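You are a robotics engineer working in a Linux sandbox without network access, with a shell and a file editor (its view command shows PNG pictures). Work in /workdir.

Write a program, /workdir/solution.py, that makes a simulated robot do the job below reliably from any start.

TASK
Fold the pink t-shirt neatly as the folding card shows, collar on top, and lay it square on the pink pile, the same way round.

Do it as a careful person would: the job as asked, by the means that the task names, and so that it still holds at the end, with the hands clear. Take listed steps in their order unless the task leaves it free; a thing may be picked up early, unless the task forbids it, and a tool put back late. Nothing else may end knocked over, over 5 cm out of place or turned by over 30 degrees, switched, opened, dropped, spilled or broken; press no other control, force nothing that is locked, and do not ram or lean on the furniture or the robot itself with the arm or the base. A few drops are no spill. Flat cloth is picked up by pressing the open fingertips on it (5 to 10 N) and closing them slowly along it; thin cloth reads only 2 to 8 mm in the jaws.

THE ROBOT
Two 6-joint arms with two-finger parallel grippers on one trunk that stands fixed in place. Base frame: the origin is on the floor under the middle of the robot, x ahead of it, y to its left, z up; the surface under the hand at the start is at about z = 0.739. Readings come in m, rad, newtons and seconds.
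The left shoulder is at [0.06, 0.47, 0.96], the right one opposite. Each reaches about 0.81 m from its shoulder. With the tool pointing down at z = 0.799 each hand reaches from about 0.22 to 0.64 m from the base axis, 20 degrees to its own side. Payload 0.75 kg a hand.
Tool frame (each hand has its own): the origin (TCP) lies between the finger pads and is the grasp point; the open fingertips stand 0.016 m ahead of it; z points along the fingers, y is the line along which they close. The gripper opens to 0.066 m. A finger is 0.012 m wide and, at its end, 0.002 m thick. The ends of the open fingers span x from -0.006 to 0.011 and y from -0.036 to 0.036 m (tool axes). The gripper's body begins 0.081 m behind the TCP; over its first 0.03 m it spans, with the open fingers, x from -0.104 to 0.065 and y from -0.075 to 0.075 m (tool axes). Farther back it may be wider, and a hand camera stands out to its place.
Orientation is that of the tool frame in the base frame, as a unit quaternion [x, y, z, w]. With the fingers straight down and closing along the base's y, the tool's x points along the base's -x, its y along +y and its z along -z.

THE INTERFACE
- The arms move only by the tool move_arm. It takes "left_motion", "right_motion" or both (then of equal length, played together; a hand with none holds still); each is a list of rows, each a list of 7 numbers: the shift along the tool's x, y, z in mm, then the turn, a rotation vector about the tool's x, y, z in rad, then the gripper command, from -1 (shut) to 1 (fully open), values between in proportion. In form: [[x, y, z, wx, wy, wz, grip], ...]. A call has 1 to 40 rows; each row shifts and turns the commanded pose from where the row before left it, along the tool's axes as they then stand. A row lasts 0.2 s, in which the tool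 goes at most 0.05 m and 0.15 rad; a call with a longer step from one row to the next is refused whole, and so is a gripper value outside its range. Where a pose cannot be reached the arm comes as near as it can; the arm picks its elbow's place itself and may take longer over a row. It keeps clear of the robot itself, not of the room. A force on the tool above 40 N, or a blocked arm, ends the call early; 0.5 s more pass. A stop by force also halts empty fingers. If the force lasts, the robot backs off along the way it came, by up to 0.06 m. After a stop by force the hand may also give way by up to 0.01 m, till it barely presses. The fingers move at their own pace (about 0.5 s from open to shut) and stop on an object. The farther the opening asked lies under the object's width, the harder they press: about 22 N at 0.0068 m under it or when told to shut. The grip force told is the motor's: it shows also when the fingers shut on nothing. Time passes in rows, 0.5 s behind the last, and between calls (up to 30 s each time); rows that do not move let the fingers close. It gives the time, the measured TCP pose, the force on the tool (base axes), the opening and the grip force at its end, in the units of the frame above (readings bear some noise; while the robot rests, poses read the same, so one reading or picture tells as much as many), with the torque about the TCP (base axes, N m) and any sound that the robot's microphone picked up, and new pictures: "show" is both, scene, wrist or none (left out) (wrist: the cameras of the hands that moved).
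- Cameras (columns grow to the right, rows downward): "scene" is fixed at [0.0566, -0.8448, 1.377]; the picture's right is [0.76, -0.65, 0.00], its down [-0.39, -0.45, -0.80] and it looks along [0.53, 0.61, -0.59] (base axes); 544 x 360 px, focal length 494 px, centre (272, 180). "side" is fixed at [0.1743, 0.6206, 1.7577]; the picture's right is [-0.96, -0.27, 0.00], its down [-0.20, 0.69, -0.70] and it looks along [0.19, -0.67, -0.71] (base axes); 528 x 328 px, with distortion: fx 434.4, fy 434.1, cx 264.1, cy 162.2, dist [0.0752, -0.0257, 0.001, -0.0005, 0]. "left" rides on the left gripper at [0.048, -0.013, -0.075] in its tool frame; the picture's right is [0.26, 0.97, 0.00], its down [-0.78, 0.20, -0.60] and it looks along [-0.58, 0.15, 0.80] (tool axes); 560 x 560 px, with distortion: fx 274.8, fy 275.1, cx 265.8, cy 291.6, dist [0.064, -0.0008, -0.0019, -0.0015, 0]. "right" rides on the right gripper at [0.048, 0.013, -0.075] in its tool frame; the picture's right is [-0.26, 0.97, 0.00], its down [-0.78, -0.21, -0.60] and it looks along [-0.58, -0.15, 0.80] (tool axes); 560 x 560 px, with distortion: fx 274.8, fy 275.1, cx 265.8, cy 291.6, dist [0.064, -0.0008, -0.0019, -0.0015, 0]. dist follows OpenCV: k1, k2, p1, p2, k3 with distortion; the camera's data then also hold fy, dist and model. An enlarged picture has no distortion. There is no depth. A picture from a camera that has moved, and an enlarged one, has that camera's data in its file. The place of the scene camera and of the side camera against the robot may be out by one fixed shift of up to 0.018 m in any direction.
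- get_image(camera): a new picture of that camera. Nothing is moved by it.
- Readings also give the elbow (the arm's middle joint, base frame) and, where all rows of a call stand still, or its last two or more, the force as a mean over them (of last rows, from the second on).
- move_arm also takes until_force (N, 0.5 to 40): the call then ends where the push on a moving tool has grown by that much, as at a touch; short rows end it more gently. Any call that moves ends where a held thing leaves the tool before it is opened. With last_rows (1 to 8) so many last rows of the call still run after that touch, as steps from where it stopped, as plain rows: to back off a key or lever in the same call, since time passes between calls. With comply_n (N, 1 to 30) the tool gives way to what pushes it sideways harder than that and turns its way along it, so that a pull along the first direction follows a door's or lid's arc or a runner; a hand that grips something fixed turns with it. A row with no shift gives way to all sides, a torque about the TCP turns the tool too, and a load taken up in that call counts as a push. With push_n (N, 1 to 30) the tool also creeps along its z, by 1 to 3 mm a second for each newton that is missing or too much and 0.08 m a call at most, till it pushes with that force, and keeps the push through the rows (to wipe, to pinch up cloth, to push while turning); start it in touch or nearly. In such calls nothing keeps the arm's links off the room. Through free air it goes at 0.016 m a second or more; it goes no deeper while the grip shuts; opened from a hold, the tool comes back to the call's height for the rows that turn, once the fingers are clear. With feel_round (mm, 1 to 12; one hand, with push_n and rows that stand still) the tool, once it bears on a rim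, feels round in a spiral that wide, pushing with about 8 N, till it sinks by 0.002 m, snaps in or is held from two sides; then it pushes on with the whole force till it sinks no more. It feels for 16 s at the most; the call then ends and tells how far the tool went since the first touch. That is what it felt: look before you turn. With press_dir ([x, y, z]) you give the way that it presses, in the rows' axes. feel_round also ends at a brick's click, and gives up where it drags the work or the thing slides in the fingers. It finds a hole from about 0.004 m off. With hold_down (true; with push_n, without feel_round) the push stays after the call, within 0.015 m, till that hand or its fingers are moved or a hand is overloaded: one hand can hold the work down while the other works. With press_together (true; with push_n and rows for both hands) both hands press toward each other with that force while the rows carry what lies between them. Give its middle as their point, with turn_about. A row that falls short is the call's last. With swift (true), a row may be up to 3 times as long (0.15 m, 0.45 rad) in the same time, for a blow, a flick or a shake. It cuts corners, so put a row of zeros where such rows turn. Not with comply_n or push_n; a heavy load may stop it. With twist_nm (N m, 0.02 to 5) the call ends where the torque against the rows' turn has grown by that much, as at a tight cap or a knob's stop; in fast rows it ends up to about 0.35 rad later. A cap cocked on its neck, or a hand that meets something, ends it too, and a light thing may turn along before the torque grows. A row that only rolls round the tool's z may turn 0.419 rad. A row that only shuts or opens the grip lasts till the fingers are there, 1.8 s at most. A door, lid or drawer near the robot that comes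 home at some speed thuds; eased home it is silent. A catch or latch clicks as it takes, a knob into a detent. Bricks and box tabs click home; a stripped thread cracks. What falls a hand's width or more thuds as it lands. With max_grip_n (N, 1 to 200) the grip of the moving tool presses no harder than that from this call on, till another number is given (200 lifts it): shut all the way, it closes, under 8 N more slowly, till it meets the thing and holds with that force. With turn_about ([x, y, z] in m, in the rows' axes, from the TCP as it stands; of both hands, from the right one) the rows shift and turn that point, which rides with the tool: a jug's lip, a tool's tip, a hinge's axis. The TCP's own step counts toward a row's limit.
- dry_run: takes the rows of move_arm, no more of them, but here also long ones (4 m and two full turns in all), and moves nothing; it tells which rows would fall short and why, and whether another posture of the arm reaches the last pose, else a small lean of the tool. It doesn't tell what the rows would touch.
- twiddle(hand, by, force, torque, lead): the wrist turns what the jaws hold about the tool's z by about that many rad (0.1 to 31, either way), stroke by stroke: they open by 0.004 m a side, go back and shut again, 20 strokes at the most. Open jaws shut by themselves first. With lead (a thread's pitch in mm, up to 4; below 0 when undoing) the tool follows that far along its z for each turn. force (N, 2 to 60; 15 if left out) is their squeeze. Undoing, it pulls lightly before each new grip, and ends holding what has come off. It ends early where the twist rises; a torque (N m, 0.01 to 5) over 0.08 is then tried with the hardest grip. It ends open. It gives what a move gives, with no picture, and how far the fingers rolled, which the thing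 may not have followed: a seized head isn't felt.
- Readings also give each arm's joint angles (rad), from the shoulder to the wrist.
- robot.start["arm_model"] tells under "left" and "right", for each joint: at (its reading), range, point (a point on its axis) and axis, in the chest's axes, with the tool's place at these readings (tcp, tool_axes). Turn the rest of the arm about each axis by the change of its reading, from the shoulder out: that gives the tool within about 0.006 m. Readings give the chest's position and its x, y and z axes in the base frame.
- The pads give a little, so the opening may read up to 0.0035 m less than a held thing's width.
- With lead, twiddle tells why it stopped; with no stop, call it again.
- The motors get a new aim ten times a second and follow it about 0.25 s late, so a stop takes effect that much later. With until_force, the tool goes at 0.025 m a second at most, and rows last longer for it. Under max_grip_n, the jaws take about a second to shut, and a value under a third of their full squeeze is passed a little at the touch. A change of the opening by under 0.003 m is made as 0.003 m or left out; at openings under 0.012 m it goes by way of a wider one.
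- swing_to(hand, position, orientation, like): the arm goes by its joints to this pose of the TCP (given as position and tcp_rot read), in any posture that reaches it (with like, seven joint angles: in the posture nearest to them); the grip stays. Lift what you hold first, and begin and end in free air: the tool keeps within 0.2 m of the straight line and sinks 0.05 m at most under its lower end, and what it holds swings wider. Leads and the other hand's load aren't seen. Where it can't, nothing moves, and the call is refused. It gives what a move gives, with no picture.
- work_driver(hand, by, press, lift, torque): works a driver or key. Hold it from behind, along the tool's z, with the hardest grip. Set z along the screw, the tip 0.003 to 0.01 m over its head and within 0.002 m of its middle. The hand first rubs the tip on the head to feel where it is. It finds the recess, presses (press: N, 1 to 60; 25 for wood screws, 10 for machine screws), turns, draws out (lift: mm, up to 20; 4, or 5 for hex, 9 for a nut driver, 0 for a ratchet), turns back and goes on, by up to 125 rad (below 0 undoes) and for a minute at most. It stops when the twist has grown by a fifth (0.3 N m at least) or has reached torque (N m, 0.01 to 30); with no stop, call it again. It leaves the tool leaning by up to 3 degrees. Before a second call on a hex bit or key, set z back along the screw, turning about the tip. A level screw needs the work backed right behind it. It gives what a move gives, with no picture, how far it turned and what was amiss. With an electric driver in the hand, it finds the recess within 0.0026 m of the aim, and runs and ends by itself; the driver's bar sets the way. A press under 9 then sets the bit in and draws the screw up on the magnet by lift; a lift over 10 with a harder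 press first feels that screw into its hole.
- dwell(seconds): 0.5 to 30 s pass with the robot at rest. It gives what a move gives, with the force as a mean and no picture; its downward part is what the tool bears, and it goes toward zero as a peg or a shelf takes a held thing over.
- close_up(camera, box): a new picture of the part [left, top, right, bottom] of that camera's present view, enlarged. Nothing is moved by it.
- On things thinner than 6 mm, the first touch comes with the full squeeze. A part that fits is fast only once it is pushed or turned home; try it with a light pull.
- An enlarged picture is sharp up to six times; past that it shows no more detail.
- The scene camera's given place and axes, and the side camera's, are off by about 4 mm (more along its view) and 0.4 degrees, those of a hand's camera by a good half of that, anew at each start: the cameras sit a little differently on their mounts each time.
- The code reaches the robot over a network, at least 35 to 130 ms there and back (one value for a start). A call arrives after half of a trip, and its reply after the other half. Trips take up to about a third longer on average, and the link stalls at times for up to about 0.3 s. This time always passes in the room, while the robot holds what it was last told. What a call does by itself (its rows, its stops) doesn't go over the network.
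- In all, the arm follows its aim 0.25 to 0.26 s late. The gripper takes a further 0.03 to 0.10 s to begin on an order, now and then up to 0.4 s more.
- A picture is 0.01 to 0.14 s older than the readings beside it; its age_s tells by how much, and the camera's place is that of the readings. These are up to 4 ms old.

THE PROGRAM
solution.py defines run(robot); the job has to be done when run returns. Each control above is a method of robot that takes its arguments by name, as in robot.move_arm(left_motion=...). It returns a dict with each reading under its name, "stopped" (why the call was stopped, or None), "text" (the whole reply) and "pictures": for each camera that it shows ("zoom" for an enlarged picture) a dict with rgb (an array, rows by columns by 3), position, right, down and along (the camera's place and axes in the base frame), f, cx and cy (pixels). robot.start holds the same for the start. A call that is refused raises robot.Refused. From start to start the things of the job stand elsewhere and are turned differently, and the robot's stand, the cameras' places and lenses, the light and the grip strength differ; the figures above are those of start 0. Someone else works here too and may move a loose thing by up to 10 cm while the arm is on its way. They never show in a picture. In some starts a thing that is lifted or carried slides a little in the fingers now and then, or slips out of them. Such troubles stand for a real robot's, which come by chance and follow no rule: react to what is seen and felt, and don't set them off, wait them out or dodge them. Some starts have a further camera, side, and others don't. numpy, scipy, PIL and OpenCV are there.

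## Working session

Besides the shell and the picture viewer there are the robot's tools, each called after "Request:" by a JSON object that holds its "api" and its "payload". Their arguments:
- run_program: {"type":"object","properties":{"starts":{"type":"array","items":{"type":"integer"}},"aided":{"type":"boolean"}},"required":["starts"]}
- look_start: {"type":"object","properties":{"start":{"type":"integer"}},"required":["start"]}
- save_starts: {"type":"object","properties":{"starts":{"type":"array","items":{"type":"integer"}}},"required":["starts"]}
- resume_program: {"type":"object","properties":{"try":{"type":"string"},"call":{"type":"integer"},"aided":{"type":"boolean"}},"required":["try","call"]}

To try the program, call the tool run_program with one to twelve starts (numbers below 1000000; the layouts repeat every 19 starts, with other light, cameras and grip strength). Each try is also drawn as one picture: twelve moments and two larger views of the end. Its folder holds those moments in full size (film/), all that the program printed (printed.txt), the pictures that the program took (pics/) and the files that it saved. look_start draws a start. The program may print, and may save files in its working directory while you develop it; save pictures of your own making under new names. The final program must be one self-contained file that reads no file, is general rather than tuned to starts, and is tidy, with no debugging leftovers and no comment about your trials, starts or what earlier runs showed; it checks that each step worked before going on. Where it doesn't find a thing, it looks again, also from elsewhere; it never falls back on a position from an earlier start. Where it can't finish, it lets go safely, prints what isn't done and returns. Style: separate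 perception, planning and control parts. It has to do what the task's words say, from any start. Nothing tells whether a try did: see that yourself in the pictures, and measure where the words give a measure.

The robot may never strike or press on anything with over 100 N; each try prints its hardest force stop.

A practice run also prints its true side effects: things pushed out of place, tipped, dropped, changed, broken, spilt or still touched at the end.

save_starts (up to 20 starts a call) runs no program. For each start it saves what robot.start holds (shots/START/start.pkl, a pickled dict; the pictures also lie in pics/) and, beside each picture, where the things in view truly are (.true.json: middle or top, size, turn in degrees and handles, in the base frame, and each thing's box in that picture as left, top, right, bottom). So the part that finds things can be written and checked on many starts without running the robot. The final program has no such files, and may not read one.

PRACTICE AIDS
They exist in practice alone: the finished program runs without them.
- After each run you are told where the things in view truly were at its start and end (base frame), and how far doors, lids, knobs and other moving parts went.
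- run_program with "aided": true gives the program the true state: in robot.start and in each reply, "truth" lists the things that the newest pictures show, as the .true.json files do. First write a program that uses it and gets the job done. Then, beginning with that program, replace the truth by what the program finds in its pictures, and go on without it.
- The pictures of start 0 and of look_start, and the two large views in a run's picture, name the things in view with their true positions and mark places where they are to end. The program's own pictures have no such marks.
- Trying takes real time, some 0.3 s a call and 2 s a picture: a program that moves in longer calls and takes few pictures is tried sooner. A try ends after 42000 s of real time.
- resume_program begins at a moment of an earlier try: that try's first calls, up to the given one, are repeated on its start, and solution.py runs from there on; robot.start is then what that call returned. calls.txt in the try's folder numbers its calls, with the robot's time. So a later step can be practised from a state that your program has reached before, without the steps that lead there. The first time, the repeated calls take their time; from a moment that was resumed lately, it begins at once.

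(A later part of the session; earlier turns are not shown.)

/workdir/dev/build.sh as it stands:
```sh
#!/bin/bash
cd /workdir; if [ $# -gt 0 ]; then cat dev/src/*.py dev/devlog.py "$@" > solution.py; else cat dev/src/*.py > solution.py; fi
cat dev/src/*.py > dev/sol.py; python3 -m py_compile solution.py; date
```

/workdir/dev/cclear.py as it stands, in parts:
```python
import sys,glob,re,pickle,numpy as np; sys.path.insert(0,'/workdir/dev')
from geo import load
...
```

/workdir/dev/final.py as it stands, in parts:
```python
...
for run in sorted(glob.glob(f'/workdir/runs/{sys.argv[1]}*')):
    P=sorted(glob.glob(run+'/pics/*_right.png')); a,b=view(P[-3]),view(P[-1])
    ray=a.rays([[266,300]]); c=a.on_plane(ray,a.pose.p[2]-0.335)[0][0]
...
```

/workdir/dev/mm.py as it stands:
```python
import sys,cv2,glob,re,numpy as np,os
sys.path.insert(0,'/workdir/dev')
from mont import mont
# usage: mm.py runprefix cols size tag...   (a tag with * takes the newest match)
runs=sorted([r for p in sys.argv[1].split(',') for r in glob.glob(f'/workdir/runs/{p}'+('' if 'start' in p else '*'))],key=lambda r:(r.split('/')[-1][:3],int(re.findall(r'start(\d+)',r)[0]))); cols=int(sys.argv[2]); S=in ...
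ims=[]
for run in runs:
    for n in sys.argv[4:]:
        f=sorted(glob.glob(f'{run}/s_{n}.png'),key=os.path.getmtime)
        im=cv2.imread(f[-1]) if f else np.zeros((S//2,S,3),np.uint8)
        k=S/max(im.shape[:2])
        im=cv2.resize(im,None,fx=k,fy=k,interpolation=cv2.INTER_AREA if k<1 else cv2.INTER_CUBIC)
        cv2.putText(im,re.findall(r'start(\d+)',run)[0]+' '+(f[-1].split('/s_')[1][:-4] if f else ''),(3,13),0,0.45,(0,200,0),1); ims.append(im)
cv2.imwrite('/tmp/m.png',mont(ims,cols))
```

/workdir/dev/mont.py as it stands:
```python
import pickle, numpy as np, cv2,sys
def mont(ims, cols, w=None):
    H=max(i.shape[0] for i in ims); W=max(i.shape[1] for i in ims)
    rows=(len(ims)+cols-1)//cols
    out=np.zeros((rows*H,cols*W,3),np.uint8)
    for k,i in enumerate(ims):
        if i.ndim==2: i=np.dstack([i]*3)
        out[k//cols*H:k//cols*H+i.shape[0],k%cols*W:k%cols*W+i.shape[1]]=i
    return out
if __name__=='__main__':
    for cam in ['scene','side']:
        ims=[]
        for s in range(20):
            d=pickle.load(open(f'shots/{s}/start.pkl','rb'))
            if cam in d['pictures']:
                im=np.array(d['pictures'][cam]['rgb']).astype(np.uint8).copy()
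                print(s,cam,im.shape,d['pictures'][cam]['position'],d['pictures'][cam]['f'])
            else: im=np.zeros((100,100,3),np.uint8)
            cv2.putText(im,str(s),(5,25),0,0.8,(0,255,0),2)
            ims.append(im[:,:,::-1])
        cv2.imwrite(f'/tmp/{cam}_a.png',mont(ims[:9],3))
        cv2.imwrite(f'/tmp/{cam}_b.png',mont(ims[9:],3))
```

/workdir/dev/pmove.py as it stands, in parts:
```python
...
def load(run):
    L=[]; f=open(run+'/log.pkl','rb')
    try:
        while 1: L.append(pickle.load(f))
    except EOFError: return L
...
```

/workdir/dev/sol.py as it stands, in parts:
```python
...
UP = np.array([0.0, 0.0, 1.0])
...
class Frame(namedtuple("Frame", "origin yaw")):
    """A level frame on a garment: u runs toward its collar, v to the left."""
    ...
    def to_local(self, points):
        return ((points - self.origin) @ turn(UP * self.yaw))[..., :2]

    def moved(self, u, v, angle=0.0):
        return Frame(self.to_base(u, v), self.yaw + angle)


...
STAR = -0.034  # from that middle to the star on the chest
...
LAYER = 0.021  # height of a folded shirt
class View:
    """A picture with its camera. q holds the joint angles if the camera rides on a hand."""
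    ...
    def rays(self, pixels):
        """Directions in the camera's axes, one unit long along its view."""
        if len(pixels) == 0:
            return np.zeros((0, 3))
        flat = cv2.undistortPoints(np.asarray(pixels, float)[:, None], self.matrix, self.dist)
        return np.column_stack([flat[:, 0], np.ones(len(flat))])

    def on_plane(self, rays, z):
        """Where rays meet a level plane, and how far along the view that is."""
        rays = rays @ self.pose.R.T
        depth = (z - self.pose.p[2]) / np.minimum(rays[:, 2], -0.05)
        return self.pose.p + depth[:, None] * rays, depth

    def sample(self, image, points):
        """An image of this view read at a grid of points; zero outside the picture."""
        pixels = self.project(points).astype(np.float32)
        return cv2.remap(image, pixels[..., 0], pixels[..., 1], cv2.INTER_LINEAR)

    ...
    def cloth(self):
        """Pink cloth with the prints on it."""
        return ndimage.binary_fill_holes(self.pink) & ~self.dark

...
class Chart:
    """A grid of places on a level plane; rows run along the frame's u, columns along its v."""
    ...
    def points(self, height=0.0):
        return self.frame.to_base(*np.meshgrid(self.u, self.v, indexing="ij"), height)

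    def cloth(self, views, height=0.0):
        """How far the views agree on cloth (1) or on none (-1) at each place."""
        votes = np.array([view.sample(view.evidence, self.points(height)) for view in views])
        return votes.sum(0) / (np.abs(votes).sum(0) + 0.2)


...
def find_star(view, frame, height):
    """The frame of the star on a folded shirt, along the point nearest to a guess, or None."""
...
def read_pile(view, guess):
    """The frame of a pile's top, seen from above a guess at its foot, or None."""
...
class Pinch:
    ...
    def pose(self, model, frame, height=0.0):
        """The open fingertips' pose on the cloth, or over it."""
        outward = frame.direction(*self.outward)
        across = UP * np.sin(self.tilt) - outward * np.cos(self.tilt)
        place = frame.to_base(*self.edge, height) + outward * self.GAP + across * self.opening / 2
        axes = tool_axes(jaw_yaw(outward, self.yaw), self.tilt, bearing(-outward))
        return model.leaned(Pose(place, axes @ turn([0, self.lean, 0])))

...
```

```bash
cd /workdir && cmp solution.py runs/041_start7023/solution.py && echo same && cp solution.py dev/solution_041.py && rm -rf dev/src_v41 && cp -r dev/src dev/src_v41 && python3 dev/final.py 041
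```

```text
same
start7023 edges(near,far,right,left) [-6.  1. -8. -2.] size [196. 179.] pile [190. 174.] out 14 star [-2.  7.] 1 deg
start7024 edges(near,far,right,left) [-6.  2. -6.  1.] size [197. 181.] pile [188. 174.] out 13 star [0. 7.] 3 deg
start7025 edges(near,far,right,left) [-6.  2. -2. -1.] size [200. 176.] pile [192. 175.] out 12 star [-3.  3.] 3 deg
start7026 edges(near,far,right,left) [-9.  8. -3.  6.] size [207. 182.] pile [190. 174.] out 14 star [-1. 11.] -4 deg
start7027 edges(near,far,right,left) [-3.  4. -5. -3.] size [195. 173.] pile [188. 171.] out 14 star [-0.  5.] 1 deg
start7028 edges(near,far,right,left) [ -8.   1. -10.   0.] size [197. 182.] pile [188. 172.] out 17 star [-0.  1.] 3 deg
start7029 edges(near,far,right,left) [-6.  0. -2.  1.] size [193. 175.] pile [187. 172.] out 12 star [-5.  3.] 3 deg
start7030 edges(near,far,right,left) [-6.  3.  6.  4.] size [198. 173.] pile [190. 175.] out 20 star [-1.  9.] -2 deg
start7031 edges(near,far,right,left) [ -4.   4. -14.  -1.] size [202. 190.] pile [193. 177.] out 16 star [-0. -0.] 5 deg
start7032 edges(near,far,right,left) [-8.  2. -5.  2.] size [195. 177.] pile [185. 170.] out 14 star [-1.  3.] 3 deg
start7033 edges(near,far,right,left) [-8.  4. -9. -4.] size [202. 176.] pile [189. 171.] out 13 star [ 1. -3.] 6 deg
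start7034 edges(near,far,right,left) [-3.  8. -6.  3.] size [200. 183.] pile [190. 174.] out 12 star [4. 3.] 2 deg
```

View /tmp/m.png

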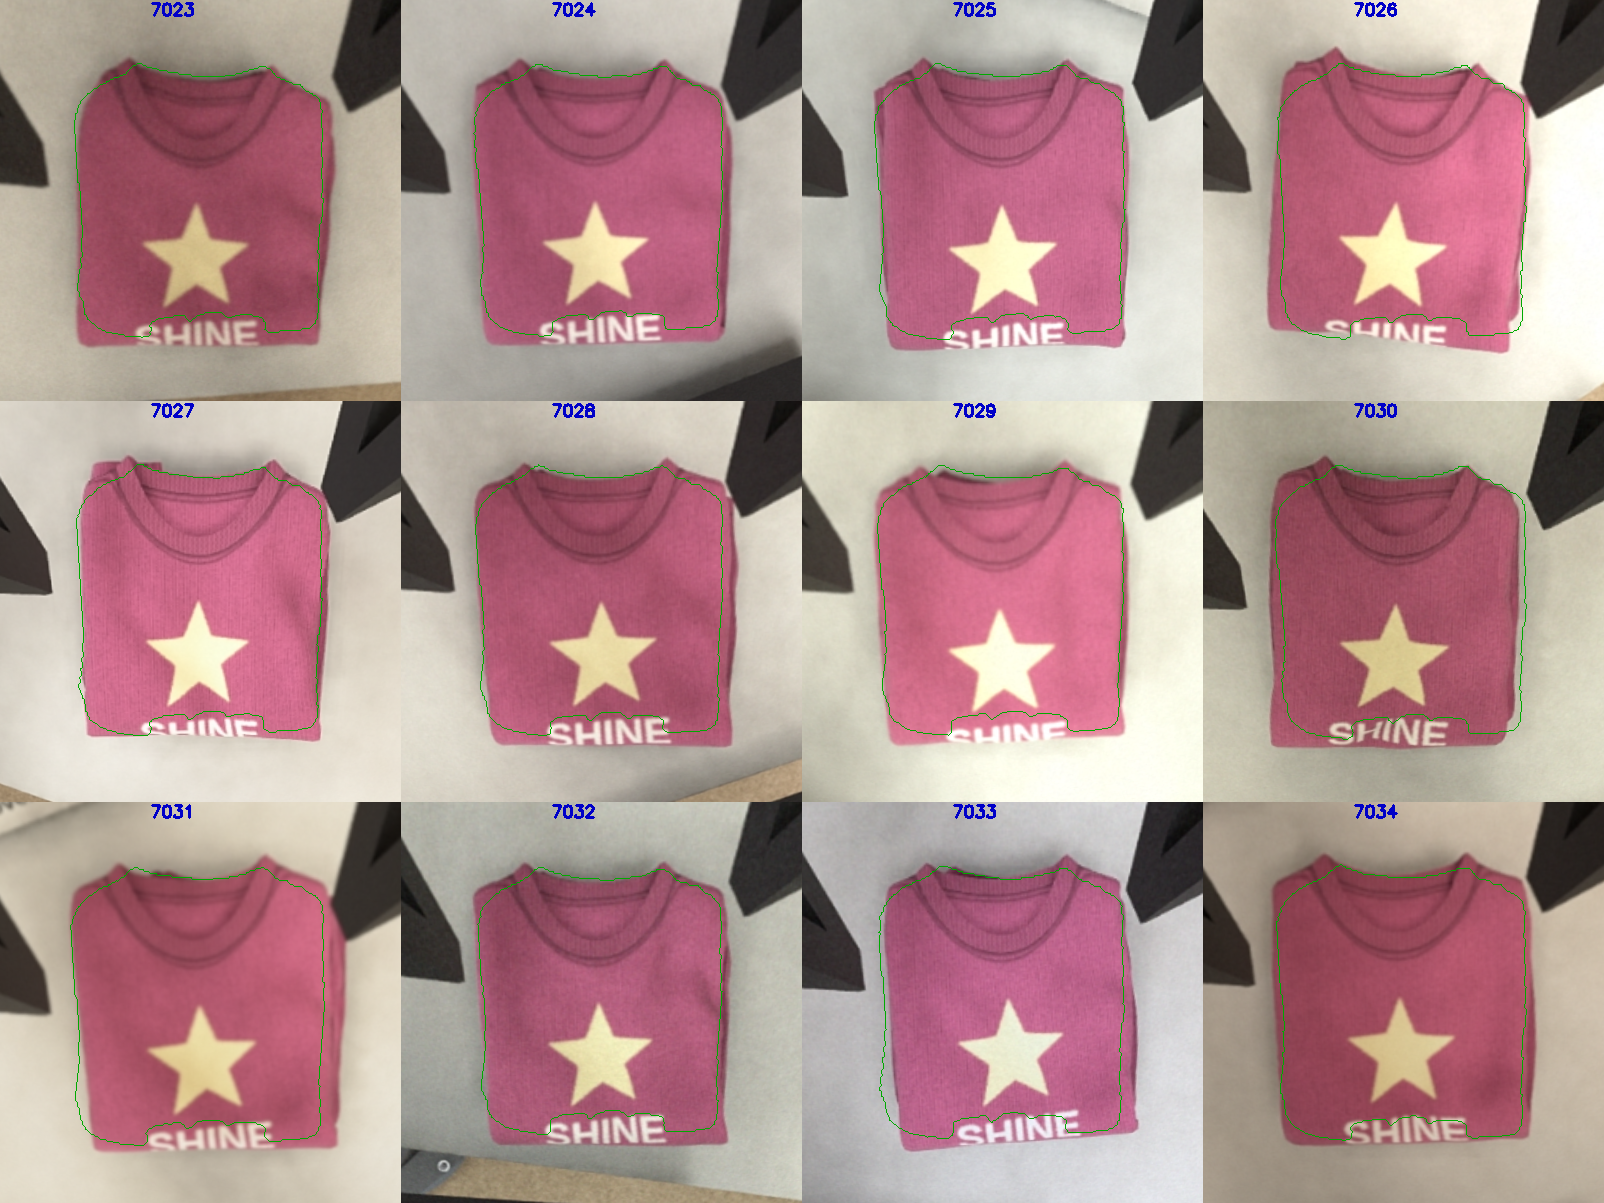

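Request:
{"api": "run_program", "payload": {"starts": [8019,8023,8024,8025,8026,8027,8028,8029,8030,8033,8034,8035], "aided": false}}

```text
start 8019: the program ran to its end; ended at 219 s after 146 calls; force stops 0; side effects: none; picture: runs/042_start8019/film.png
truly, at the start (base frame, m): pink t-shirt middle [0.425, 0.074, 0.75], its own corners (two of the hem, then the upper outer ends) [[0.234, -0.094, 0.749], [0.208, 0.206, 0.75], [0.506, 0.312, 0.75], [0.546, -0.147, 0.75]], the middle of its top edge [0.605, 0.09, 0.749], 100% lying open; folded pink t-shirt middle [0.5, -0.379, 0.778], turned -109.0 degrees; folded pink t-shirt middle [0.502, -0.377, 0.757], turned -112.0 degrees
truly, at the end (base frame, m): pink t-shirt middle [0.482, -0.382, 0.8], its own corners (two of the hem, then the upper outer ends) [[0.596, -0.362, 0.801], [0.556, -0.452, 0.793], [0.527, -0.344, 0.798], [0.475, -0.426, 0.8]], the middle of its top edge [0.574, -0.409, 0.798], 27% lying open; folded pink t-shirt middle [0.499, -0.398, 0.778], turned -109.0 degrees; folded pink t-shirt middle [0.501, -0.38, 0.757], turned -112.0 degrees
Done: the shirt is folded and lies square on the pile.

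start 8023: the program ran to its end; ended at 213 s after 149 calls; force stops 0; side effects: none; picture: runs/042_start8023/film.png
truly, at the start (base frame, m): pink t-shirt middle [0.413, 0.034, 0.749], its own corners (two of the hem, then the upper outer ends) [[0.199, -0.103, 0.749], [0.219, 0.197, 0.749], [0.529, 0.257, 0.75], [0.499, -0.203, 0.75]], the middle of its top edge [0.593, 0.022, 0.749], 100% lying open; folded pink t-shirt middle [0.406, -0.392, 0.777], turned -115.0 degrees; folded pink t-shirt middle [0.408, -0.391, 0.757], turned -118.0 degrees
truly, at the end (base frame, m): pink t-shirt middle [0.391, -0.385, 0.8], its own corners (two of the hem, then the upper outer ends) [[0.5, -0.388, 0.795], [0.453, -0.456, 0.793], [0.439, -0.349, 0.798], [0.377, -0.44, 0.802]], the middle of its top edge [0.478, -0.424, 0.797], 27% lying open; folded pink t-shirt middle [0.406, -0.393, 0.777], turned -115.0 degrees; folded pink t-shirt middle [0.408, -0.391, 0.757], turned -118.0 degrees
Done: the shirt is folded and lies square on the pile.

start 8024: the program ran to its end; ended at 210 s after 146 calls; force stops 0; side effects: none; picture: runs/042_start8024/film.png
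truly, at the start (base frame, m): pink t-shirt middle [0.411, 0.066, 0.746], its own corners (two of the hem, then the upper outer ends) [[0.225, -0.107, 0.746], [0.19, 0.192, 0.746], [0.484, 0.307, 0.747], [0.538, -0.151, 0.747]], the middle of its top edge [0.59, 0.087, 0.745], 100% lying open; folded pink t-shirt middle [0.38, -0.455, 0.774], turned -99.0 degrees; folded pink t-shirt middle [0.385, -0.451, 0.754], turned -101.0 degrees; folding card middle [0.636, -0.406, 0.876], turned -87.0 degrees
truly, at the end (base frame, m): pink t-shirt middle [0.368, -0.456, 0.796], its own corners (two of the hem, then the upper outer ends) [[0.472, -0.427, 0.792], [0.453, -0.498, 0.796], [0.399, -0.41, 0.794], [0.376, -0.513, 0.798]], the middle of its top edge [0.466, -0.466, 0.791], 27% lying open; folded pink t-shirt middle [0.38, -0.455, 0.774], turned -99.0 degrees; folded pink t-shirt middle [0.385, -0.451, 0.754], turned -101.0 degrees; folding card middle [0.636, -0.406, 0.876], turned -87.0 degrees
Done: the shirt is folded and lies square on the pile.

start 8025: the program ran to its end; ended at 240 s after 168 calls; force stops 0; side effects: none; picture: runs/042_start8025/film.png
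truly, at the start (base frame, m): pink t-shirt middle [0.446, -0.051, 0.735], its own corners (two of the hem, then the upper outer ends) [[0.269, -0.233, 0.734], [0.219, 0.064, 0.735], [0.508, 0.193, 0.735], [0.584, -0.261, 0.735]], the middle of its top edge [0.624, -0.02, 0.734], 100% lying open; folded pink t-shirt middle [0.403, -0.452, 0.763], turned -68.0 degrees; folded pink t-shirt middle [0.405, -0.441, 0.742], turned -71.0 degrees
truly, at the end (base frame, m): pink t-shirt middle [0.398, -0.464, 0.786], its own corners (two of the hem, then the upper outer ends) [[0.475, -0.388, 0.784], [0.491, -0.456, 0.781], [0.407, -0.412, 0.784], [0.414, -0.491, 0.785]], the middle of its top edge [0.487, -0.425, 0.78], 28% lying open; folded pink t-shirt middle [0.403, -0.452, 0.763], turned -68.0 degrees; folded pink t-shirt middle [0.405, -0.441, 0.742], turned -71.0 degrees
Done: the shirt is folded and lies square on the pile.

start 8026: the program ran to its end; ended at 183 s after 136 calls; force stops 0; side effects: none; picture: runs/042_start8026/film.png
truly, at the start (base frame, m): pink t-shirt middle [0.471, 0.095, 0.744], its own corners (two of the hem, then the upper outer ends) [[0.258, -0.044, 0.744], [0.275, 0.257, 0.745], [0.585, 0.319, 0.745], [0.559, -0.141, 0.745]], the middle of its top edge [0.651, 0.084, 0.744], 100% lying open; folded pink t-shirt middle [0.409, -0.335, 0.773], turned -98.0 degrees; folded pink t-shirt middle [0.414, -0.331, 0.752], turned -101.0 degrees
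truly, at the end (base frame, m): pink t-shirt middle [0.396, -0.342, 0.796], its own corners (two of the hem, then the upper outer ends) [[0.503, -0.32, 0.799], [0.481, -0.387, 0.789], [0.425, -0.288, 0.797], [0.398, -0.396, 0.796]], the middle of its top edge [0.492, -0.35, 0.795], 27% lying open; folded pink t-shirt middle [0.409, -0.335, 0.773], turned -98.0 degrees; folded pink t-shirt middle [0.414, -0.331, 0.752], turned -101.0 degrees
Done: the shirt is folded and lies square on the pile.

start 8027: the program ran to its end; ended at 198 s after 139 calls; force stops 0; side effects: none; picture: runs/042_start8027/film.png
truly, at the start (base frame, m): pink t-shirt middle [0.426, -0.003, 0.733], its own corners (two of the hem, then the upper outer ends) [[0.238, -0.174, 0.732], [0.206, 0.125, 0.733], [0.502, 0.237, 0.733], [0.551, -0.221, 0.733]], the middle of its top edge [0.605, 0.016, 0.732], 100% lying open
truly, at the end (base frame, m): pink t-shirt middle [0.396, -0.401, 0.784], its own corners (two of the hem, then the upper outer ends) [[0.489, -0.345, 0.776], [0.484, -0.427, 0.776], [0.421, -0.351, 0.781], [0.419, -0.443, 0.792]], the middle of its top edge [0.493, -0.393, 0.774], 28% lying open; folded pink t-shirt middle [0.409, -0.401, 0.761], turned -87.0 degrees; folded pink t-shirt middle [0.415, -0.395, 0.74], turned -89.0 degrees
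Done: the shirt is folded and lies square on the pile.

start 8028: the program ran to its end; ended at 201 s after 148 calls; force stops 0; side effects: none; picture: runs/042_start8028/film.png
truly, at the start (base frame, m): pink t-shirt middle [0.406, 0.042, 0.742], its own corners (two of the hem, then the upper outer ends) [[0.203, -0.111, 0.742], [0.199, 0.19, 0.742], [0.504, 0.274, 0.743], [0.511, -0.186, 0.743]], the middle of its top edge [0.586, 0.045, 0.742], 100% lying open; folded pink t-shirt middle [0.379, -0.407, 0.77], turned -87.0 degrees; folded pink t-shirt middle [0.385, -0.401, 0.75], turned -90.0 degrees
truly, at the end (base frame, m): pink t-shirt middle [0.37, -0.414, 0.793], its own corners (two of the hem, then the upper outer ends) [[0.464, -0.371, 0.788], [0.458, -0.447, 0.786], [0.399, -0.37, 0.79], [0.38, -0.444, 0.791]], the middle of its top edge [0.466, -0.408, 0.787], 27% lying open; folded pink t-shirt middle [0.38, -0.409, 0.77], turned -87.0 degrees; folded pink t-shirt middle [0.385, -0.403, 0.75], turned -90.0 degrees
Done: the shirt is folded and lies square on the pile.

start 8029: the program ran to its end; ended at 195 s after 134 calls; force stops 0; side effects: none; picture: runs/042_start8029/film.png
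truly, at the start (base frame, m): pink t-shirt middle [0.418, 0.121, 0.749], its own corners (two of the hem, then the upper outer ends) [[0.237, -0.058, 0.749], [0.194, 0.24, 0.75], [0.485, 0.363, 0.75], [0.551, -0.093, 0.75]], the middle of its top edge [0.597, 0.146, 0.749], 100% lying open; folded pink t-shirt middle [0.374, -0.339, 0.778], turned -59.0 degrees; folded pink t-shirt middle [0.374, -0.332, 0.757], turned -61.0 degrees
truly, at the end (base frame, m): pink t-shirt middle [0.364, -0.35, 0.8], its own corners (two of the hem, then the upper outer ends) [[0.433, -0.261, 0.798], [0.462, -0.341, 0.804], [0.366, -0.293, 0.799], [0.399, -0.39, 0.805]], the middle of its top edge [0.444, -0.299, 0.795], 28% lying open; folded pink t-shirt middle [0.374, -0.339, 0.778], turned -59.0 degrees; folded pink t-shirt middle [0.374, -0.332, 0.757], turned -61.0 degrees; folding card middle [0.649, -0.392, 0.88], turned -86.0 degrees
Done: the shirt is folded and lies square on the pile.

start 8030: the program ran to its end; ended at 204 s after 145 calls; force stops 0; side effects: none; picture: runs/042_start8030/film.png
truly, at the start (base frame, m): pink t-shirt middle [0.465, 0.091, 0.748], its own corners (two of the hem, then the upper outer ends) [[0.286, -0.089, 0.747], [0.239, 0.208, 0.748], [0.529, 0.334, 0.749], [0.601, -0.121, 0.749]], the middle of its top edge [0.643, 0.119, 0.747], 100% lying open; folded pink t-shirt middle [0.405, -0.286, 0.776], turned -89.0 degrees; folded pink t-shirt middle [0.41, -0.281, 0.756], turned -92.0 degrees
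truly, at the end (base frame, m): pink t-shirt middle [0.389, -0.293, 0.799], its own corners (two of the hem, then the upper outer ends) [[0.488, -0.24, 0.798], [0.478, -0.318, 0.795], [0.412, -0.247, 0.796], [0.398, -0.342, 0.8]], the middle of its top edge [0.484, -0.28, 0.796], 27% lying open; folded pink t-shirt middle [0.405, -0.286, 0.776], turned -89.0 degrees; folded pink t-shirt middle [0.41, -0.281, 0.756], turned -91.0 degrees
Done: the shirt is folded and lies square on the pile.

start 8033: the program ran to its end; ended at 217 s after 150 calls; force stops 0; side effects: none; picture: runs/042_start8033/film.png
truly, at the start (base frame, m): pink t-shirt middle [0.415, -0.084, 0.748], its own corners (two of the hem, then the upper outer ends) [[0.203, -0.225, 0.747], [0.217, 0.076, 0.748], [0.527, 0.141, 0.748], [0.505, -0.319, 0.748]], the middle of its top edge [0.595, -0.092, 0.747], 100% lying open; folded pink t-shirt middle [0.409, -0.549, 0.776], turned -123.0 degrees; folded pink t-shirt middle [0.41, -0.544, 0.755], turned -125.0 degrees
truly, at the end (base frame, m): pink t-shirt middle [0.392, -0.546, 0.799], its own corners (two of the hem, then the upper outer ends) [[0.496, -0.559, 0.801], [0.45, -0.617, 0.792], [0.441, -0.52, 0.795], [0.388, -0.595, 0.805]], the middle of its top edge [0.477, -0.595, 0.796], 28% lying open; folded pink t-shirt middle [0.409, -0.549, 0.776], turned -123.0 degrees
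Done: the shirt is folded and lies square on the pile.

start 8034: the program ran to its end; ended at 222 s after 144 calls; force stops 0; side effects: none; picture: runs/042_start8034/film.png
truly, at the start (base frame, m): pink t-shirt middle [0.509, 0.047, 0.733], its own corners (two of the hem, then the upper outer ends) [[0.302, -0.101, 0.733], [0.305, 0.2, 0.734], [0.612, 0.277, 0.734], [0.607, -0.184, 0.734]], the middle of its top edge [0.689, 0.046, 0.733], 100% lying open
truly, at the end (base frame, m): pink t-shirt middle [0.494, -0.471, 0.783], its own corners (two of the hem, then the upper outer ends) [[0.566, -0.381, 0.777], [0.588, -0.468, 0.784], [0.493, -0.419, 0.781], [0.513, -0.502, 0.782]], the middle of its top edge [0.58, -0.427, 0.779], 28% lying open; folded pink t-shirt middle [0.503, -0.469, 0.762], turned -63.0 degrees; folded pink t-shirt middle [0.504, -0.458, 0.741], turned -66.0 degrees
Done: the shirt is folded and lies square on the pile.

start 8035: the program ran to its end; ended at 191 s after 137 calls; force stops 0; side effects: none; picture: runs/042_start8035/film.png
truly, at the start (base frame, m): pink t-shirt middle [0.508, -0.069, 0.742], its own corners (two of the hem, then the upper outer ends) [[0.299, -0.214, 0.741], [0.307, 0.087, 0.742], [0.615, 0.159, 0.742], [0.603, -0.302, 0.742]], the middle of its top edge [0.688, -0.073, 0.741], 100% lying open; folded pink t-shirt middle [0.413, -0.388, 0.77], turned -109.0 degrees; folded pink t-shirt middle [0.416, -0.386, 0.749], turned -112.0 degrees
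truly, at the end (base frame, m): pink t-shirt middle [0.395, -0.389, 0.794], its own corners (two of the hem, then the upper outer ends) [[0.508, -0.38, 0.798], [0.469, -0.45, 0.787], [0.433, -0.344, 0.793], [0.411, -0.423, 0.793]], the middle of its top edge [0.486, -0.419, 0.796], 27% lying open; folded pink t-shirt middle [0.413, -0.388, 0.77], turned -109.0 degrees; folded pink t-shirt middle [0.416, -0.386, 0.749], turned -112.0 degrees
Done: the shirt is folded and lies square on the pile.
```

```bash
cd /workdir && python3 dev/final.py 042
```

```text
start8019 edges(near,far,right,left) [ -8.   1. -14.  -5.] size [200. 185.] pile [191. 176.] out 17 star [-9.  1.] 2 deg
start8023 edges(near,far,right,left) [-10.  -4.   1.   0.] size [195. 172.] pile [189. 174.] out 15 star [-9.  7.] 2 deg
start8024 edges(near,far,right,left) [-9.  1. -6. -1.] size [200. 178.] pile [190. 173.] out 14 star [-2.  2.] 4 deg
start8025 edges(near,far,right,left) [ -4.   6. -11.  -6.] size [207. 186.] pile [197. 181.] out 13 star [ 2. -2.] 3 deg
start8026 edges(near,far,right,left) [ -4.   1. -13.  -8.] size [198. 182.] pile [193. 176.] out 16 star [-4. -3.] 5 deg
start8027 edges(near,far,right,left) [-7. -2. -3.  3.] size [198. 181.] pile [193. 176.] out 12 star [-1.  2.] 3 deg
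start8028 edges(near,far,right,left) [ -4.   4. -11.  -4.] size [200. 183.] pile [192. 176.] out 12 star [2. 3.] 0 deg
start8029 edges(near,far,right,left) [ -9.  -3. -12.  -4.] size [194. 181.] pile [188. 173.] out 17 star [-10.   5.] 1 deg
start8030 edges(near,far,right,left) [-15.  -4.  -9.  -4.] size [202. 180.] pile [191. 174.] out 17 star [-8. -1.] 9 deg
start8033 edges(near,far,right,left) [ -8.  -1. -11.  -1.] size [199. 185.] pile [191. 176.] out 15 star [-3.  2.] 5 deg
start8034 edges(near,far,right,left) [ -1.   6. -10.   1.] size [196. 184.] pile [189. 173.] out 10 star [2. 2.] 2 deg
start8035 edges(near,far,right,left) [-11.  -3.  -9.  -6.] size [201. 181.] pile [193. 178.] out 19 star [-12.   1.] 4 deg
```

View /tmp/m.png

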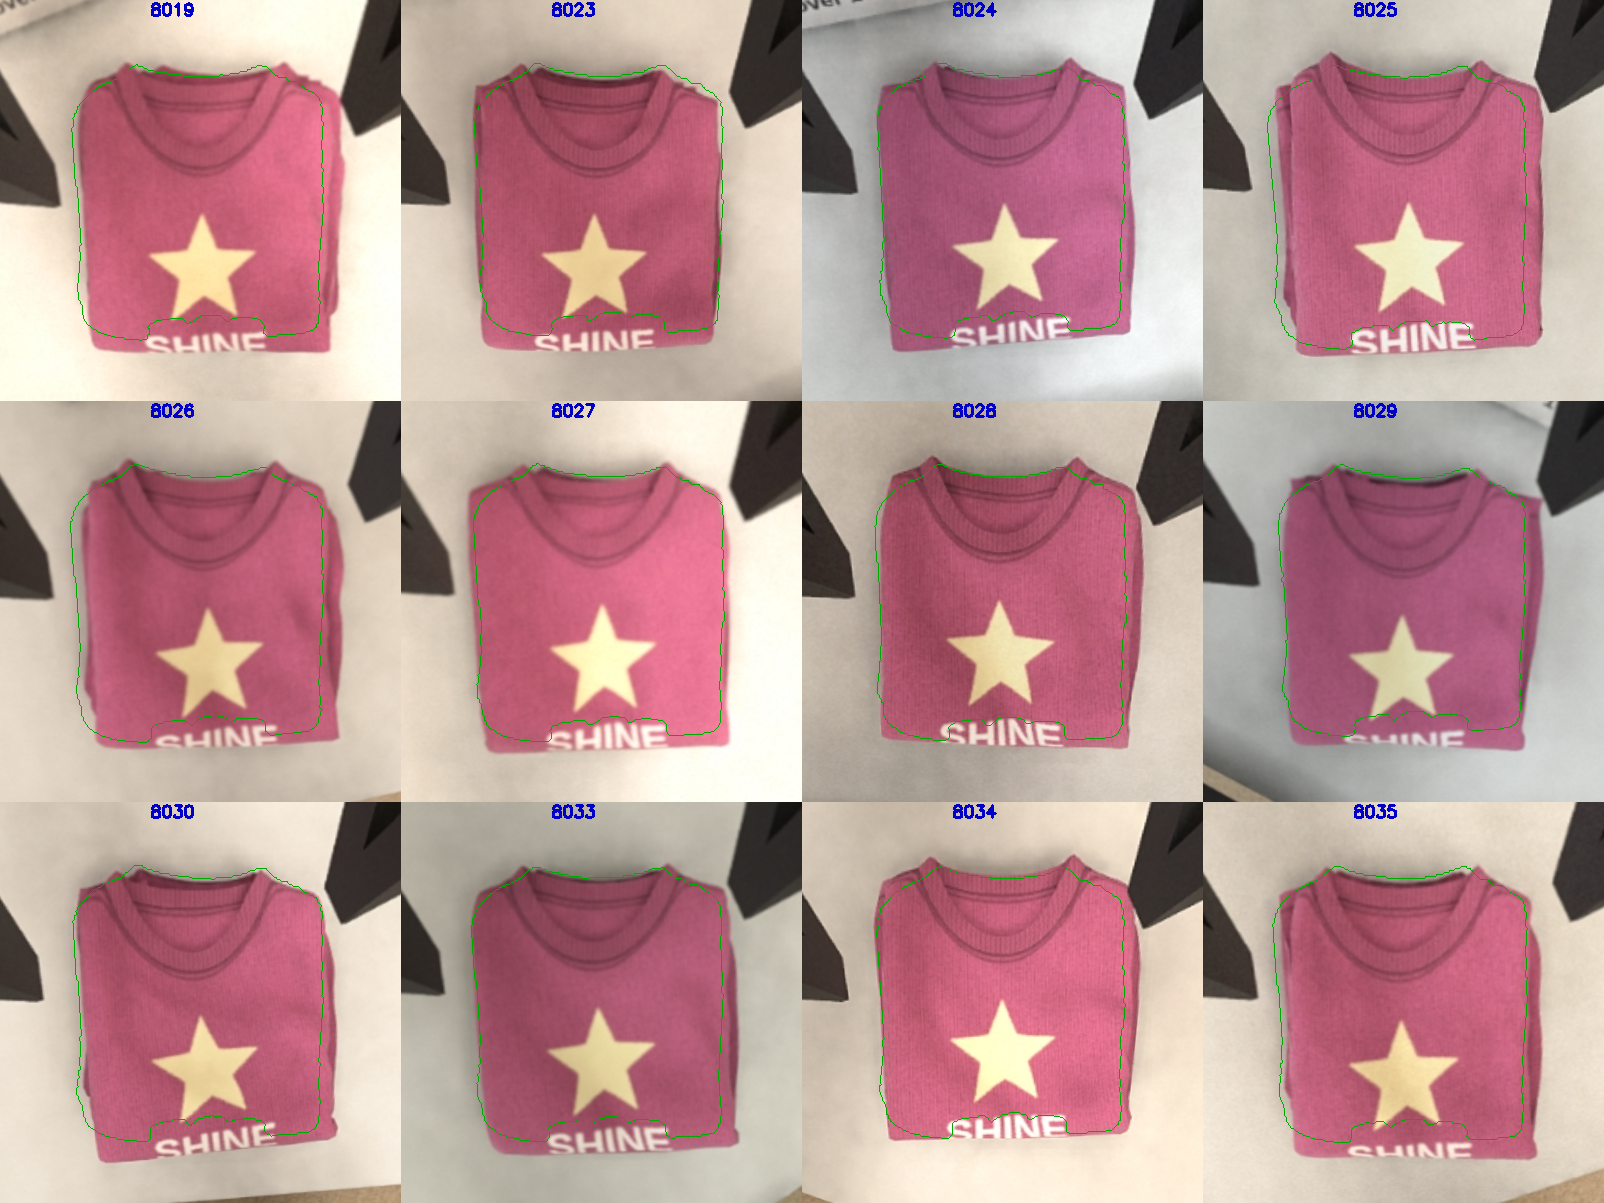

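```bash
cd /workdir && cat > dev/ba.py <<'E'
import sys,glob,json,cv2,numpy as np
sys.path.insert(0,'/workdir/dev')
from sol import *
from mont import mont
def view(f): return View('right',dict(json.load(open(f[:-3]+'json')),rgb=cv2.imread(f)[...,::-1]))
ims=[]
for r in sys.argv[1:]:
    run=f'/workdir/runs/{r}'; P=sorted(glob.glob(run+'/pics/*_right.png')); V=[view(p) for p in P[-3:]]; a=V[0]
    c=a.on_plane(a.rays([[266,300]]),a.pose.p[2]-0.335)[0][0]
    pile=read_pile(a,Frame(c-UP*0.042,0.0)); ch=Chart(pile,(-.14,.14),(-.14,.14),0.0008)
    m=a.sample(a.cloth.astype(np.float32),ch.points(-.0105))>.5; l=ndimage.label(m)[0]; A=l==l[len(l)//2,len(l)//2]
    print(r,[np.round(pile.to_local(find_star(v,pile,h).moved(-STAR+.04,0).origin)*1000) for v,h in zip(V,(0,LAYER,LAYER))],open(run+'/calls.txt').read().split('\n')[-16:])
    for v in V:
        im=np.ascontiguousarray(v.sample(v.rgb,ch.points(-.0105)))
        cv2.drawContours(im,cv2.findContours(A.astype(np.uint8),0,1)[0],-1,(0,170,0),1)
        im=np.ascontiguousarray(im[::-1,::-1,::-1]); cv2.putText(im,run[-4:],(150,15),0,.55,(200,0,0),2); ims.append(im)
cv2.imwrite('/tmp/m.png',mont(ims,3))
E
python3 dev/ba.py 042_start8019 041_start7031 039_start6005; cat dev/pmove.py; python3 dev/pmove.py 038
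```

```text
042_start8019 [array([34.,  1.]), array([29., 11.]), array([26.,  1.])] ['132 198.6 s move_arm', '133 200.3 s move_arm', '134 203.4 s move_arm', '135 203.5 s get_image', '136 206.6 s move_arm', '137 207.8 s move_arm', '138 209.2 s move_arm', '139 210.0 s move_arm', '140 211.1 s move_arm', '141 211.9 s move_arm', '142 213.3 s move_arm', '143 216.4 s move_arm', '144 216.5 s get_image', '145 217.4 s move_arm', '146 219.2 s move_arm', '']
041_start7031 [array([33.,  1.]), array([34., 16.]), array([33.,  5.])] ['128 185.5 s move_arm', '129 187.0 s move_arm', '130 190.0 s move_arm', '131 190.1 s get_image', '132 193.4 s move_arm', '133 195.1 s move_arm', '134 195.9 s move_arm', '135 196.7 s move_arm', '136 197.6 s move_arm', '137 198.6 s move_arm', '138 200.0 s move_arm', '139 203.2 s move_arm', '140 203.2 s get_image', '141 204.1 s move_arm', '142 205.8 s move_arm', '']
039_start6005 [array([35.,  0.]), array([29., 19.]), array([29.,  3.])] ['137 194.4 s move_arm', '138 195.9 s move_arm', '139 198.9 s move_arm', '140 199.0 s get_image', '141 202.2 s move_arm', '142 203.4 s move_arm', '143 204.2 s move_arm', '144 204.9 s move_arm', '145 206.4 s move_arm', '146 207.4 s move_arm', '147 208.8 s move_arm', '148 212.2 s move_arm', '149 212.2 s get_image', '150 213.1 s move_arm', '151 214.8 s move_arm', '']
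import sys,glob,re,pickle,numpy as np
def load(run):
    L=[]; f=open(run+'/log.pkl','rb')
    try:
        while 1: L.append(pickle.load(f))
    except EOFError: return L
for p in sys.argv[1].split(','):
  for run in sorted(glob.glob(f'/workdir/runs/{p}*')):
    L=load(run); T=open(run+'/dev.txt').read(); e=int(re.findall(r'== E\n\[(\d+)\]',T)[0]); last=None; out=[]
    for i,(n,kw,r) in enumerate(L):
        P=[t for t in r.get('truth') or [] if t['name'].startswith('folded')]
        if len(P)==2:
            c=np.array(max(P,key=lambda t:t['centre'][2])['centre'][:2])
            if last is not None and np.linalg.norm(c-last)>0.0015: out.append((i-e,np.round((c-last)*1000).tolist()))
            last=c
    S=re.findall(r'E1 true.*\n\[\d+\] move.*\| r .*? e(\[.*?\]) F',T)
    print(run[-13:],out,S)
038_start5017 [(8, [-1.0, -2.0])] ['[-3.6  3.8 -3.8]']
038_start5023 [] []
038_start5028 [] []
038_start5031 [] ['[ 0.4  5.3 -5.2]']
038_start5036 [(-2, [0.0, -2.0])] ['[-1.6  2.5 -7.6]']
038_start5039 [(8, [0.0, -5.0]), (9, [0.0, -2.0])] ['[-0.7  5.3 -4.1]']
038_start5040 [] []
038_start5043 [] ['[-2.   5.5 -2.5]']
038_start5046 [] ['[-3.   3.1 -2.1]']
038_start5052 [] ['[-4.4  6.  -2.4]']
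038_start5053 [] ['[ 0.1  3.2 -0.9]']
038_start5055 [(8, [-2.0, -6.0])] ['[-3.6  4.8 -3.8]']
```

View /tmp/m.png

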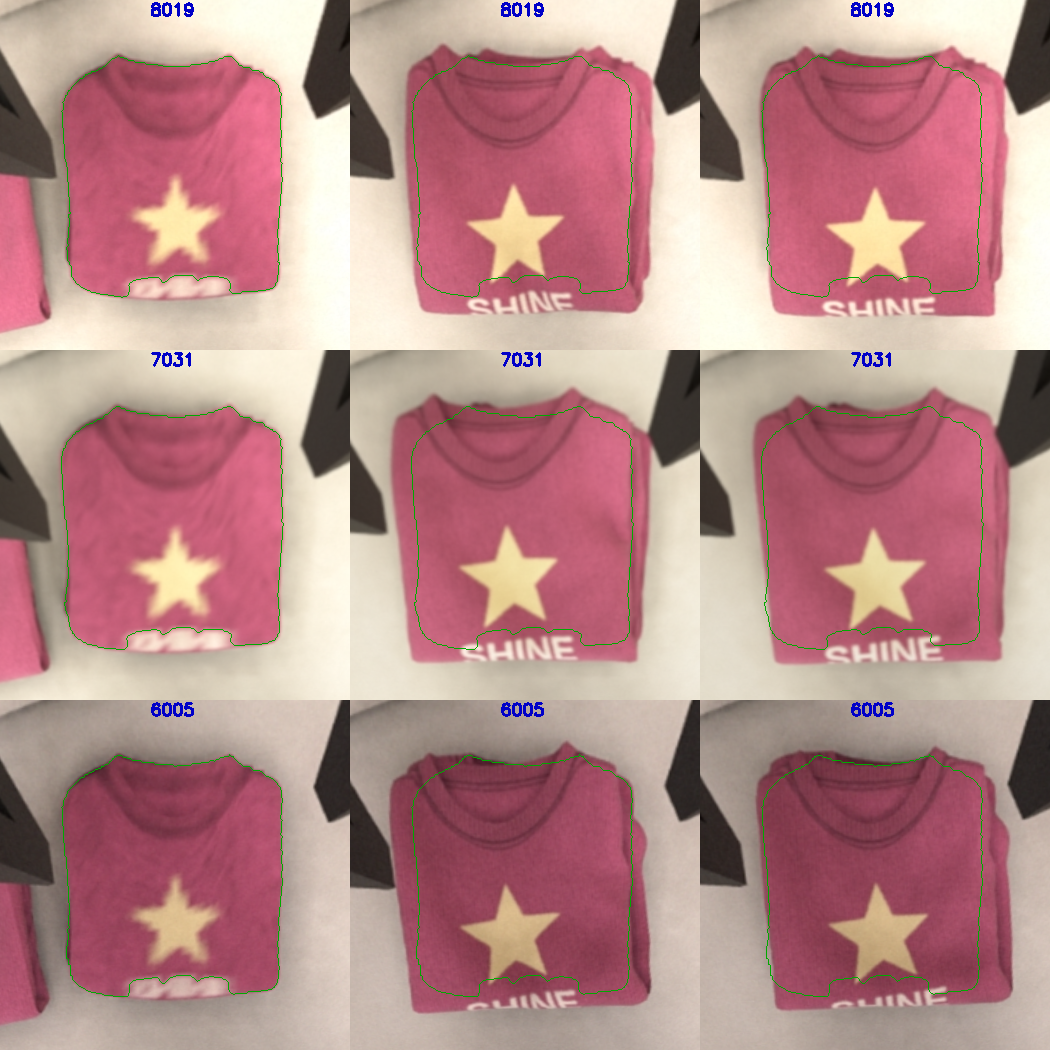

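```bash
cd /workdir && for s in 5017 5036 5055 5043 5031; do echo $s; grep -B6 "== E" runs/038_start$s/dev.txt | grep "move" | sed 's/.*| r//' | cut -c1-150; done; dev/build.sh dev/hooks.py
```

```text
5017
 [ 559 -106  750] e[ 2.   9.8 10.6] F[ 7 10  3] o6.0 
 [ 493 -445  800] e[-1.2  8.4 -0.8] F[-3  1  3] o4.2 
 [ 490 -457  806] e[ 0.6  8.1 -1.9] F[ 3  0 -6] o30.4 
 [ 475 -496  876] e[-1.5  7.  -4.5] F[ 4 -1 -4] o30.4 
5036
 [ 566 -122  760] e[ 5.5  7.  11.2] F[7 8 6] o6.7 
 [ 493 -447  803] e[ 0.7  7.6 -3.8] F[-3  3  3] o6.3 
 [ 490 -460  809] e[ 1.5  6.4 -4.7] F[ 2  0 -5] o29.8 
 [ 474 -498  880] e[-0.8  5.8 -6.8] F[ 5 -1 -4] o29.8 
5055
 [ 556 -111  760] e[2.7 5.9 8. ] F[9 8 4] o6.1 
 [ 493 -444  808] e[-0.6  8.4 -0.9] F[-3  3  3] o5.3 
 [ 489 -457  812] e[-0.6  7.4 -3.3] F[ 1  0 -4] o30.4 
 [ 475 -495  884] e[-1.3  6.8 -4.2] F[ 4 -2 -4] o30.4 
5043
 [456 -86 753] e[2.3 7.3 8.4] F[ 7 10  5] o6.7 
 [ 403 -410  804] e[1.6 8.4 0.4] F[-3  2  4] o6.4 
 [ 401 -422  811] e[ 1.8  7.9 -0. ] F[-1  1 -5] o29.8 
 [ 393 -465  881] e[ 0.2  4.9 -2.3] F[ 3 -2 -5] o29.8 
5031
 [ 486 -270  752] e[1.8 6.  5.3] F[3 4 6] o7.2 
 [ 390 -618  801] e[ 1.8  7.5 -5.5] F[-2  4  4] o6.1 
 [ 383 -628  806] e[ 1.7  8.  -7.6] F[ 0  2 -4] o30.2 
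 [ 360 -665  879] e[-0.2  4.9 -7.7] F[ 3 -4 -4] o30.2 
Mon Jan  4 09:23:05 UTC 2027
```

Request:
{"api": "run_program", "payload": {"starts": [8019,7031], "aided": true}}

```text
start 8019: the program ran to its end; ended at 224 s after 150 calls; force stops 0; side effects: none; picture: runs/043_start8019/film.png
truly, at the start (base frame, m): pink t-shirt middle [0.425, 0.074, 0.75], its own corners (two of the hem, then the upper outer ends) [[0.234, -0.094, 0.749], [0.208, 0.206, 0.75], [0.506, 0.312, 0.75], [0.546, -0.147, 0.75]], the middle of its top edge [0.605, 0.09, 0.749], 100% lying open; folded pink t-shirt middle [0.5, -0.379, 0.778], turned -109.0 degrees; folded pink t-shirt middle [0.502, -0.377, 0.757], turned -112.0 degrees
truly, at the end (base frame, m): pink t-shirt middle [0.49, -0.379, 0.801], its own corners (two of the hem, then the upper outer ends) [[0.601, -0.375, 0.803], [0.565, -0.446, 0.792], [0.531, -0.341, 0.799], [0.488, -0.423, 0.801]], the middle of its top edge [0.582, -0.404, 0.803], 27% lying open; folded pink t-shirt middle [0.498, -0.385, 0.778], turned -109.0 degrees; folded pink t-shirt middle [0.501, -0.382, 0.757], turned -111.0 degrees
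Done: the shirt is folded and lies square on the pile.

start 7031: the program ran to its end; ended at 216 s after 152 calls; force stops 0; side effects: none; picture: runs/043_start7031/film.png
truly, at the start (base frame, m): pink t-shirt middle [0.425, 0.074, 0.74], its own corners (two of the hem, then the upper outer ends) [[0.234, -0.094, 0.74], [0.208, 0.206, 0.74], [0.506, 0.312, 0.741], [0.546, -0.147, 0.741]], the middle of its top edge [0.604, 0.09, 0.74], 100% lying open
truly, at the end (base frame, m): pink t-shirt middle [0.488, -0.38, 0.791], its own corners (two of the hem, then the upper outer ends) [[0.593, -0.363, 0.79], [0.559, -0.455, 0.785], [0.533, -0.343, 0.788], [0.494, -0.416, 0.789]], the middle of its top edge [0.579, -0.41, 0.784], 28% lying open; folded pink t-shirt middle [0.498, -0.39, 0.769], turned -110.0 degrees; folded pink t-shirt middle [0.5, -0.382, 0.748], turned -112.0 degrees
Done: the shirt is folded and lies square on the pile.
```

```bash
cd /workdir && cp dev/solution_041.py solution.py; python3 dev/pmove.py 043; for s in 8019 7031; do echo $s; grep "pile True" runs/043_start$s/dev.txt | tail -1; grep "calib" runs/043_start$s/dev.txt | cut -c1-60; grep -B6 -A16 "== E" runs/043_start$s/dev.txt | grep "move" | sed 's/move.*| r//' | cut -c1-150; done; python3 dev/mm.py 043 3 480 Prel E1s El
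```

```text
043_start7031 [(-4, [0.0, -7.0]), (8, [-1.0, -3.0])] ['[-5.   4.2 -5.5]']
043_start8019 [(8, [-2.0, -5.0])] ['[-1.4  4.4 -5.1]']
8019
pile True ('(506,-375,-19.2)', np.float64(0.042), np.float64(0.673))
calib (223,59,5.3) 0.7475258048455576 ([[-3, -153], [-1, 148
[128]  [ 552 -103  758] e[ 1.9  9.2 10.5] F[8 9 4] o8.6 
[129]  [ 496 -443  807] e[ 1.9  8.6 -0.8] F[-3  3  3] o4.6 
[131]  [ 493 -457  814] e[ 3.3  6.8 -0.4] F[ 3  0 -5] o30.4 
[132]  [ 477 -495  883] e[ 0.1  6.6 -4.7] F[ 4 -2 -3] o30.4 
[133]  [ 515 -390 1023] e[ 2.4  1.7 -2. ] F[-12  -1  -4] o66.0 
[136]  [ 476 -399  859] e[-1.4  4.4 -5.1] F[ 8  1 -1] o66.0 
[137]  [ 475 -399  816] e[-2.1  4.3 -3.5] F[0 1 2] o62.0 
[138]  [ 475 -400  817] e[-2.8  2.8 -3. ] F[-3  1 -2] o62.0 
[139]  [ 478 -401  820] e[0.7 1.7 0.8] F[-4  0 -2] o62.0 
[140]  [ 479 -402  803] e[1.3 1.2 2. ] F[1 1 4] o62.0 
[141]  [ 476 -415  801] e[3.3 7.3 0.5] F[7 2 0] o62.0 
[142]  [ 474 -417  856] e[ 1.6  5.6 -3.4] F[ 0  0 -4] o62.0 
[143] move 2s t=215.7 | l [328  48 873] e[-2.   3.1 -4.1] F[1 1 2] o66.0 
[146]  [ 513 -388 1018] e[ 0.7  3.6 -6.3] F[ 1  0 -3] o65.0 
7031
pile True ('(506,-377,-19.5)', np.float64(0.042), np.float64(0.674))
calib (223,58,5.2) 0.7375677020546013 ([[-3, -152], [-2, 149
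[130]  [ 552 -113  750] e[1.8 9.2 9.3] F[8 8 5] o5.9 
[131]  [ 492 -445  795] e[-2.2  8.6 -3. ] F[-4  2  4] o5.9 
[133]  [ 488 -458  799] e[-2.5  7.9 -5.3] F[-1  1 -5] o29.7 
[134]  [ 476 -497  870] e[-1.4  6.7 -7.1] F[ 4 -1 -4] o29.7 
[135]  [ 517 -393 1010] e[ 0.3 -0.7 -4.6] F[-12   0  -4] o66.1 
[138]  [ 473 -408  849] e[-5.   4.2 -5.5] F[ 6  0 -2] o66.1 
[139]  [ 474 -408  805] e[-4.   3.8 -4.2] F[0 0 3] o61.9 
[140]  [ 478 -409  809] e[ 0.4  3.2 -0.9] F[-3  0  1] o61.9 
[141]  [ 479 -411  809] e[ 1.2  0.9 -0.8] F[ 3  1 -1] o61.9 
[142]  [ 477 -412  792] e[-0.3  0.4  1.2] F[1 0 4] o61.9 
[143]  [ 473 -419  791] e[-0.8  5.2  0.3] F[6 3 2] o61.9 
[144]  [ 472 -421  845] e[-2.6  3.6 -5. ] F[ 0  0 -4] o61.9 
[145] move 2s t=207.5 | l [328  45 863] e[-1.7  2.  -4.7] F[-4  4  3] o64.4 
[148]  [ 516 -390 1013] e[ 0.2  2.7 -1.7] F[-10  -1  -4] o65.0 
```

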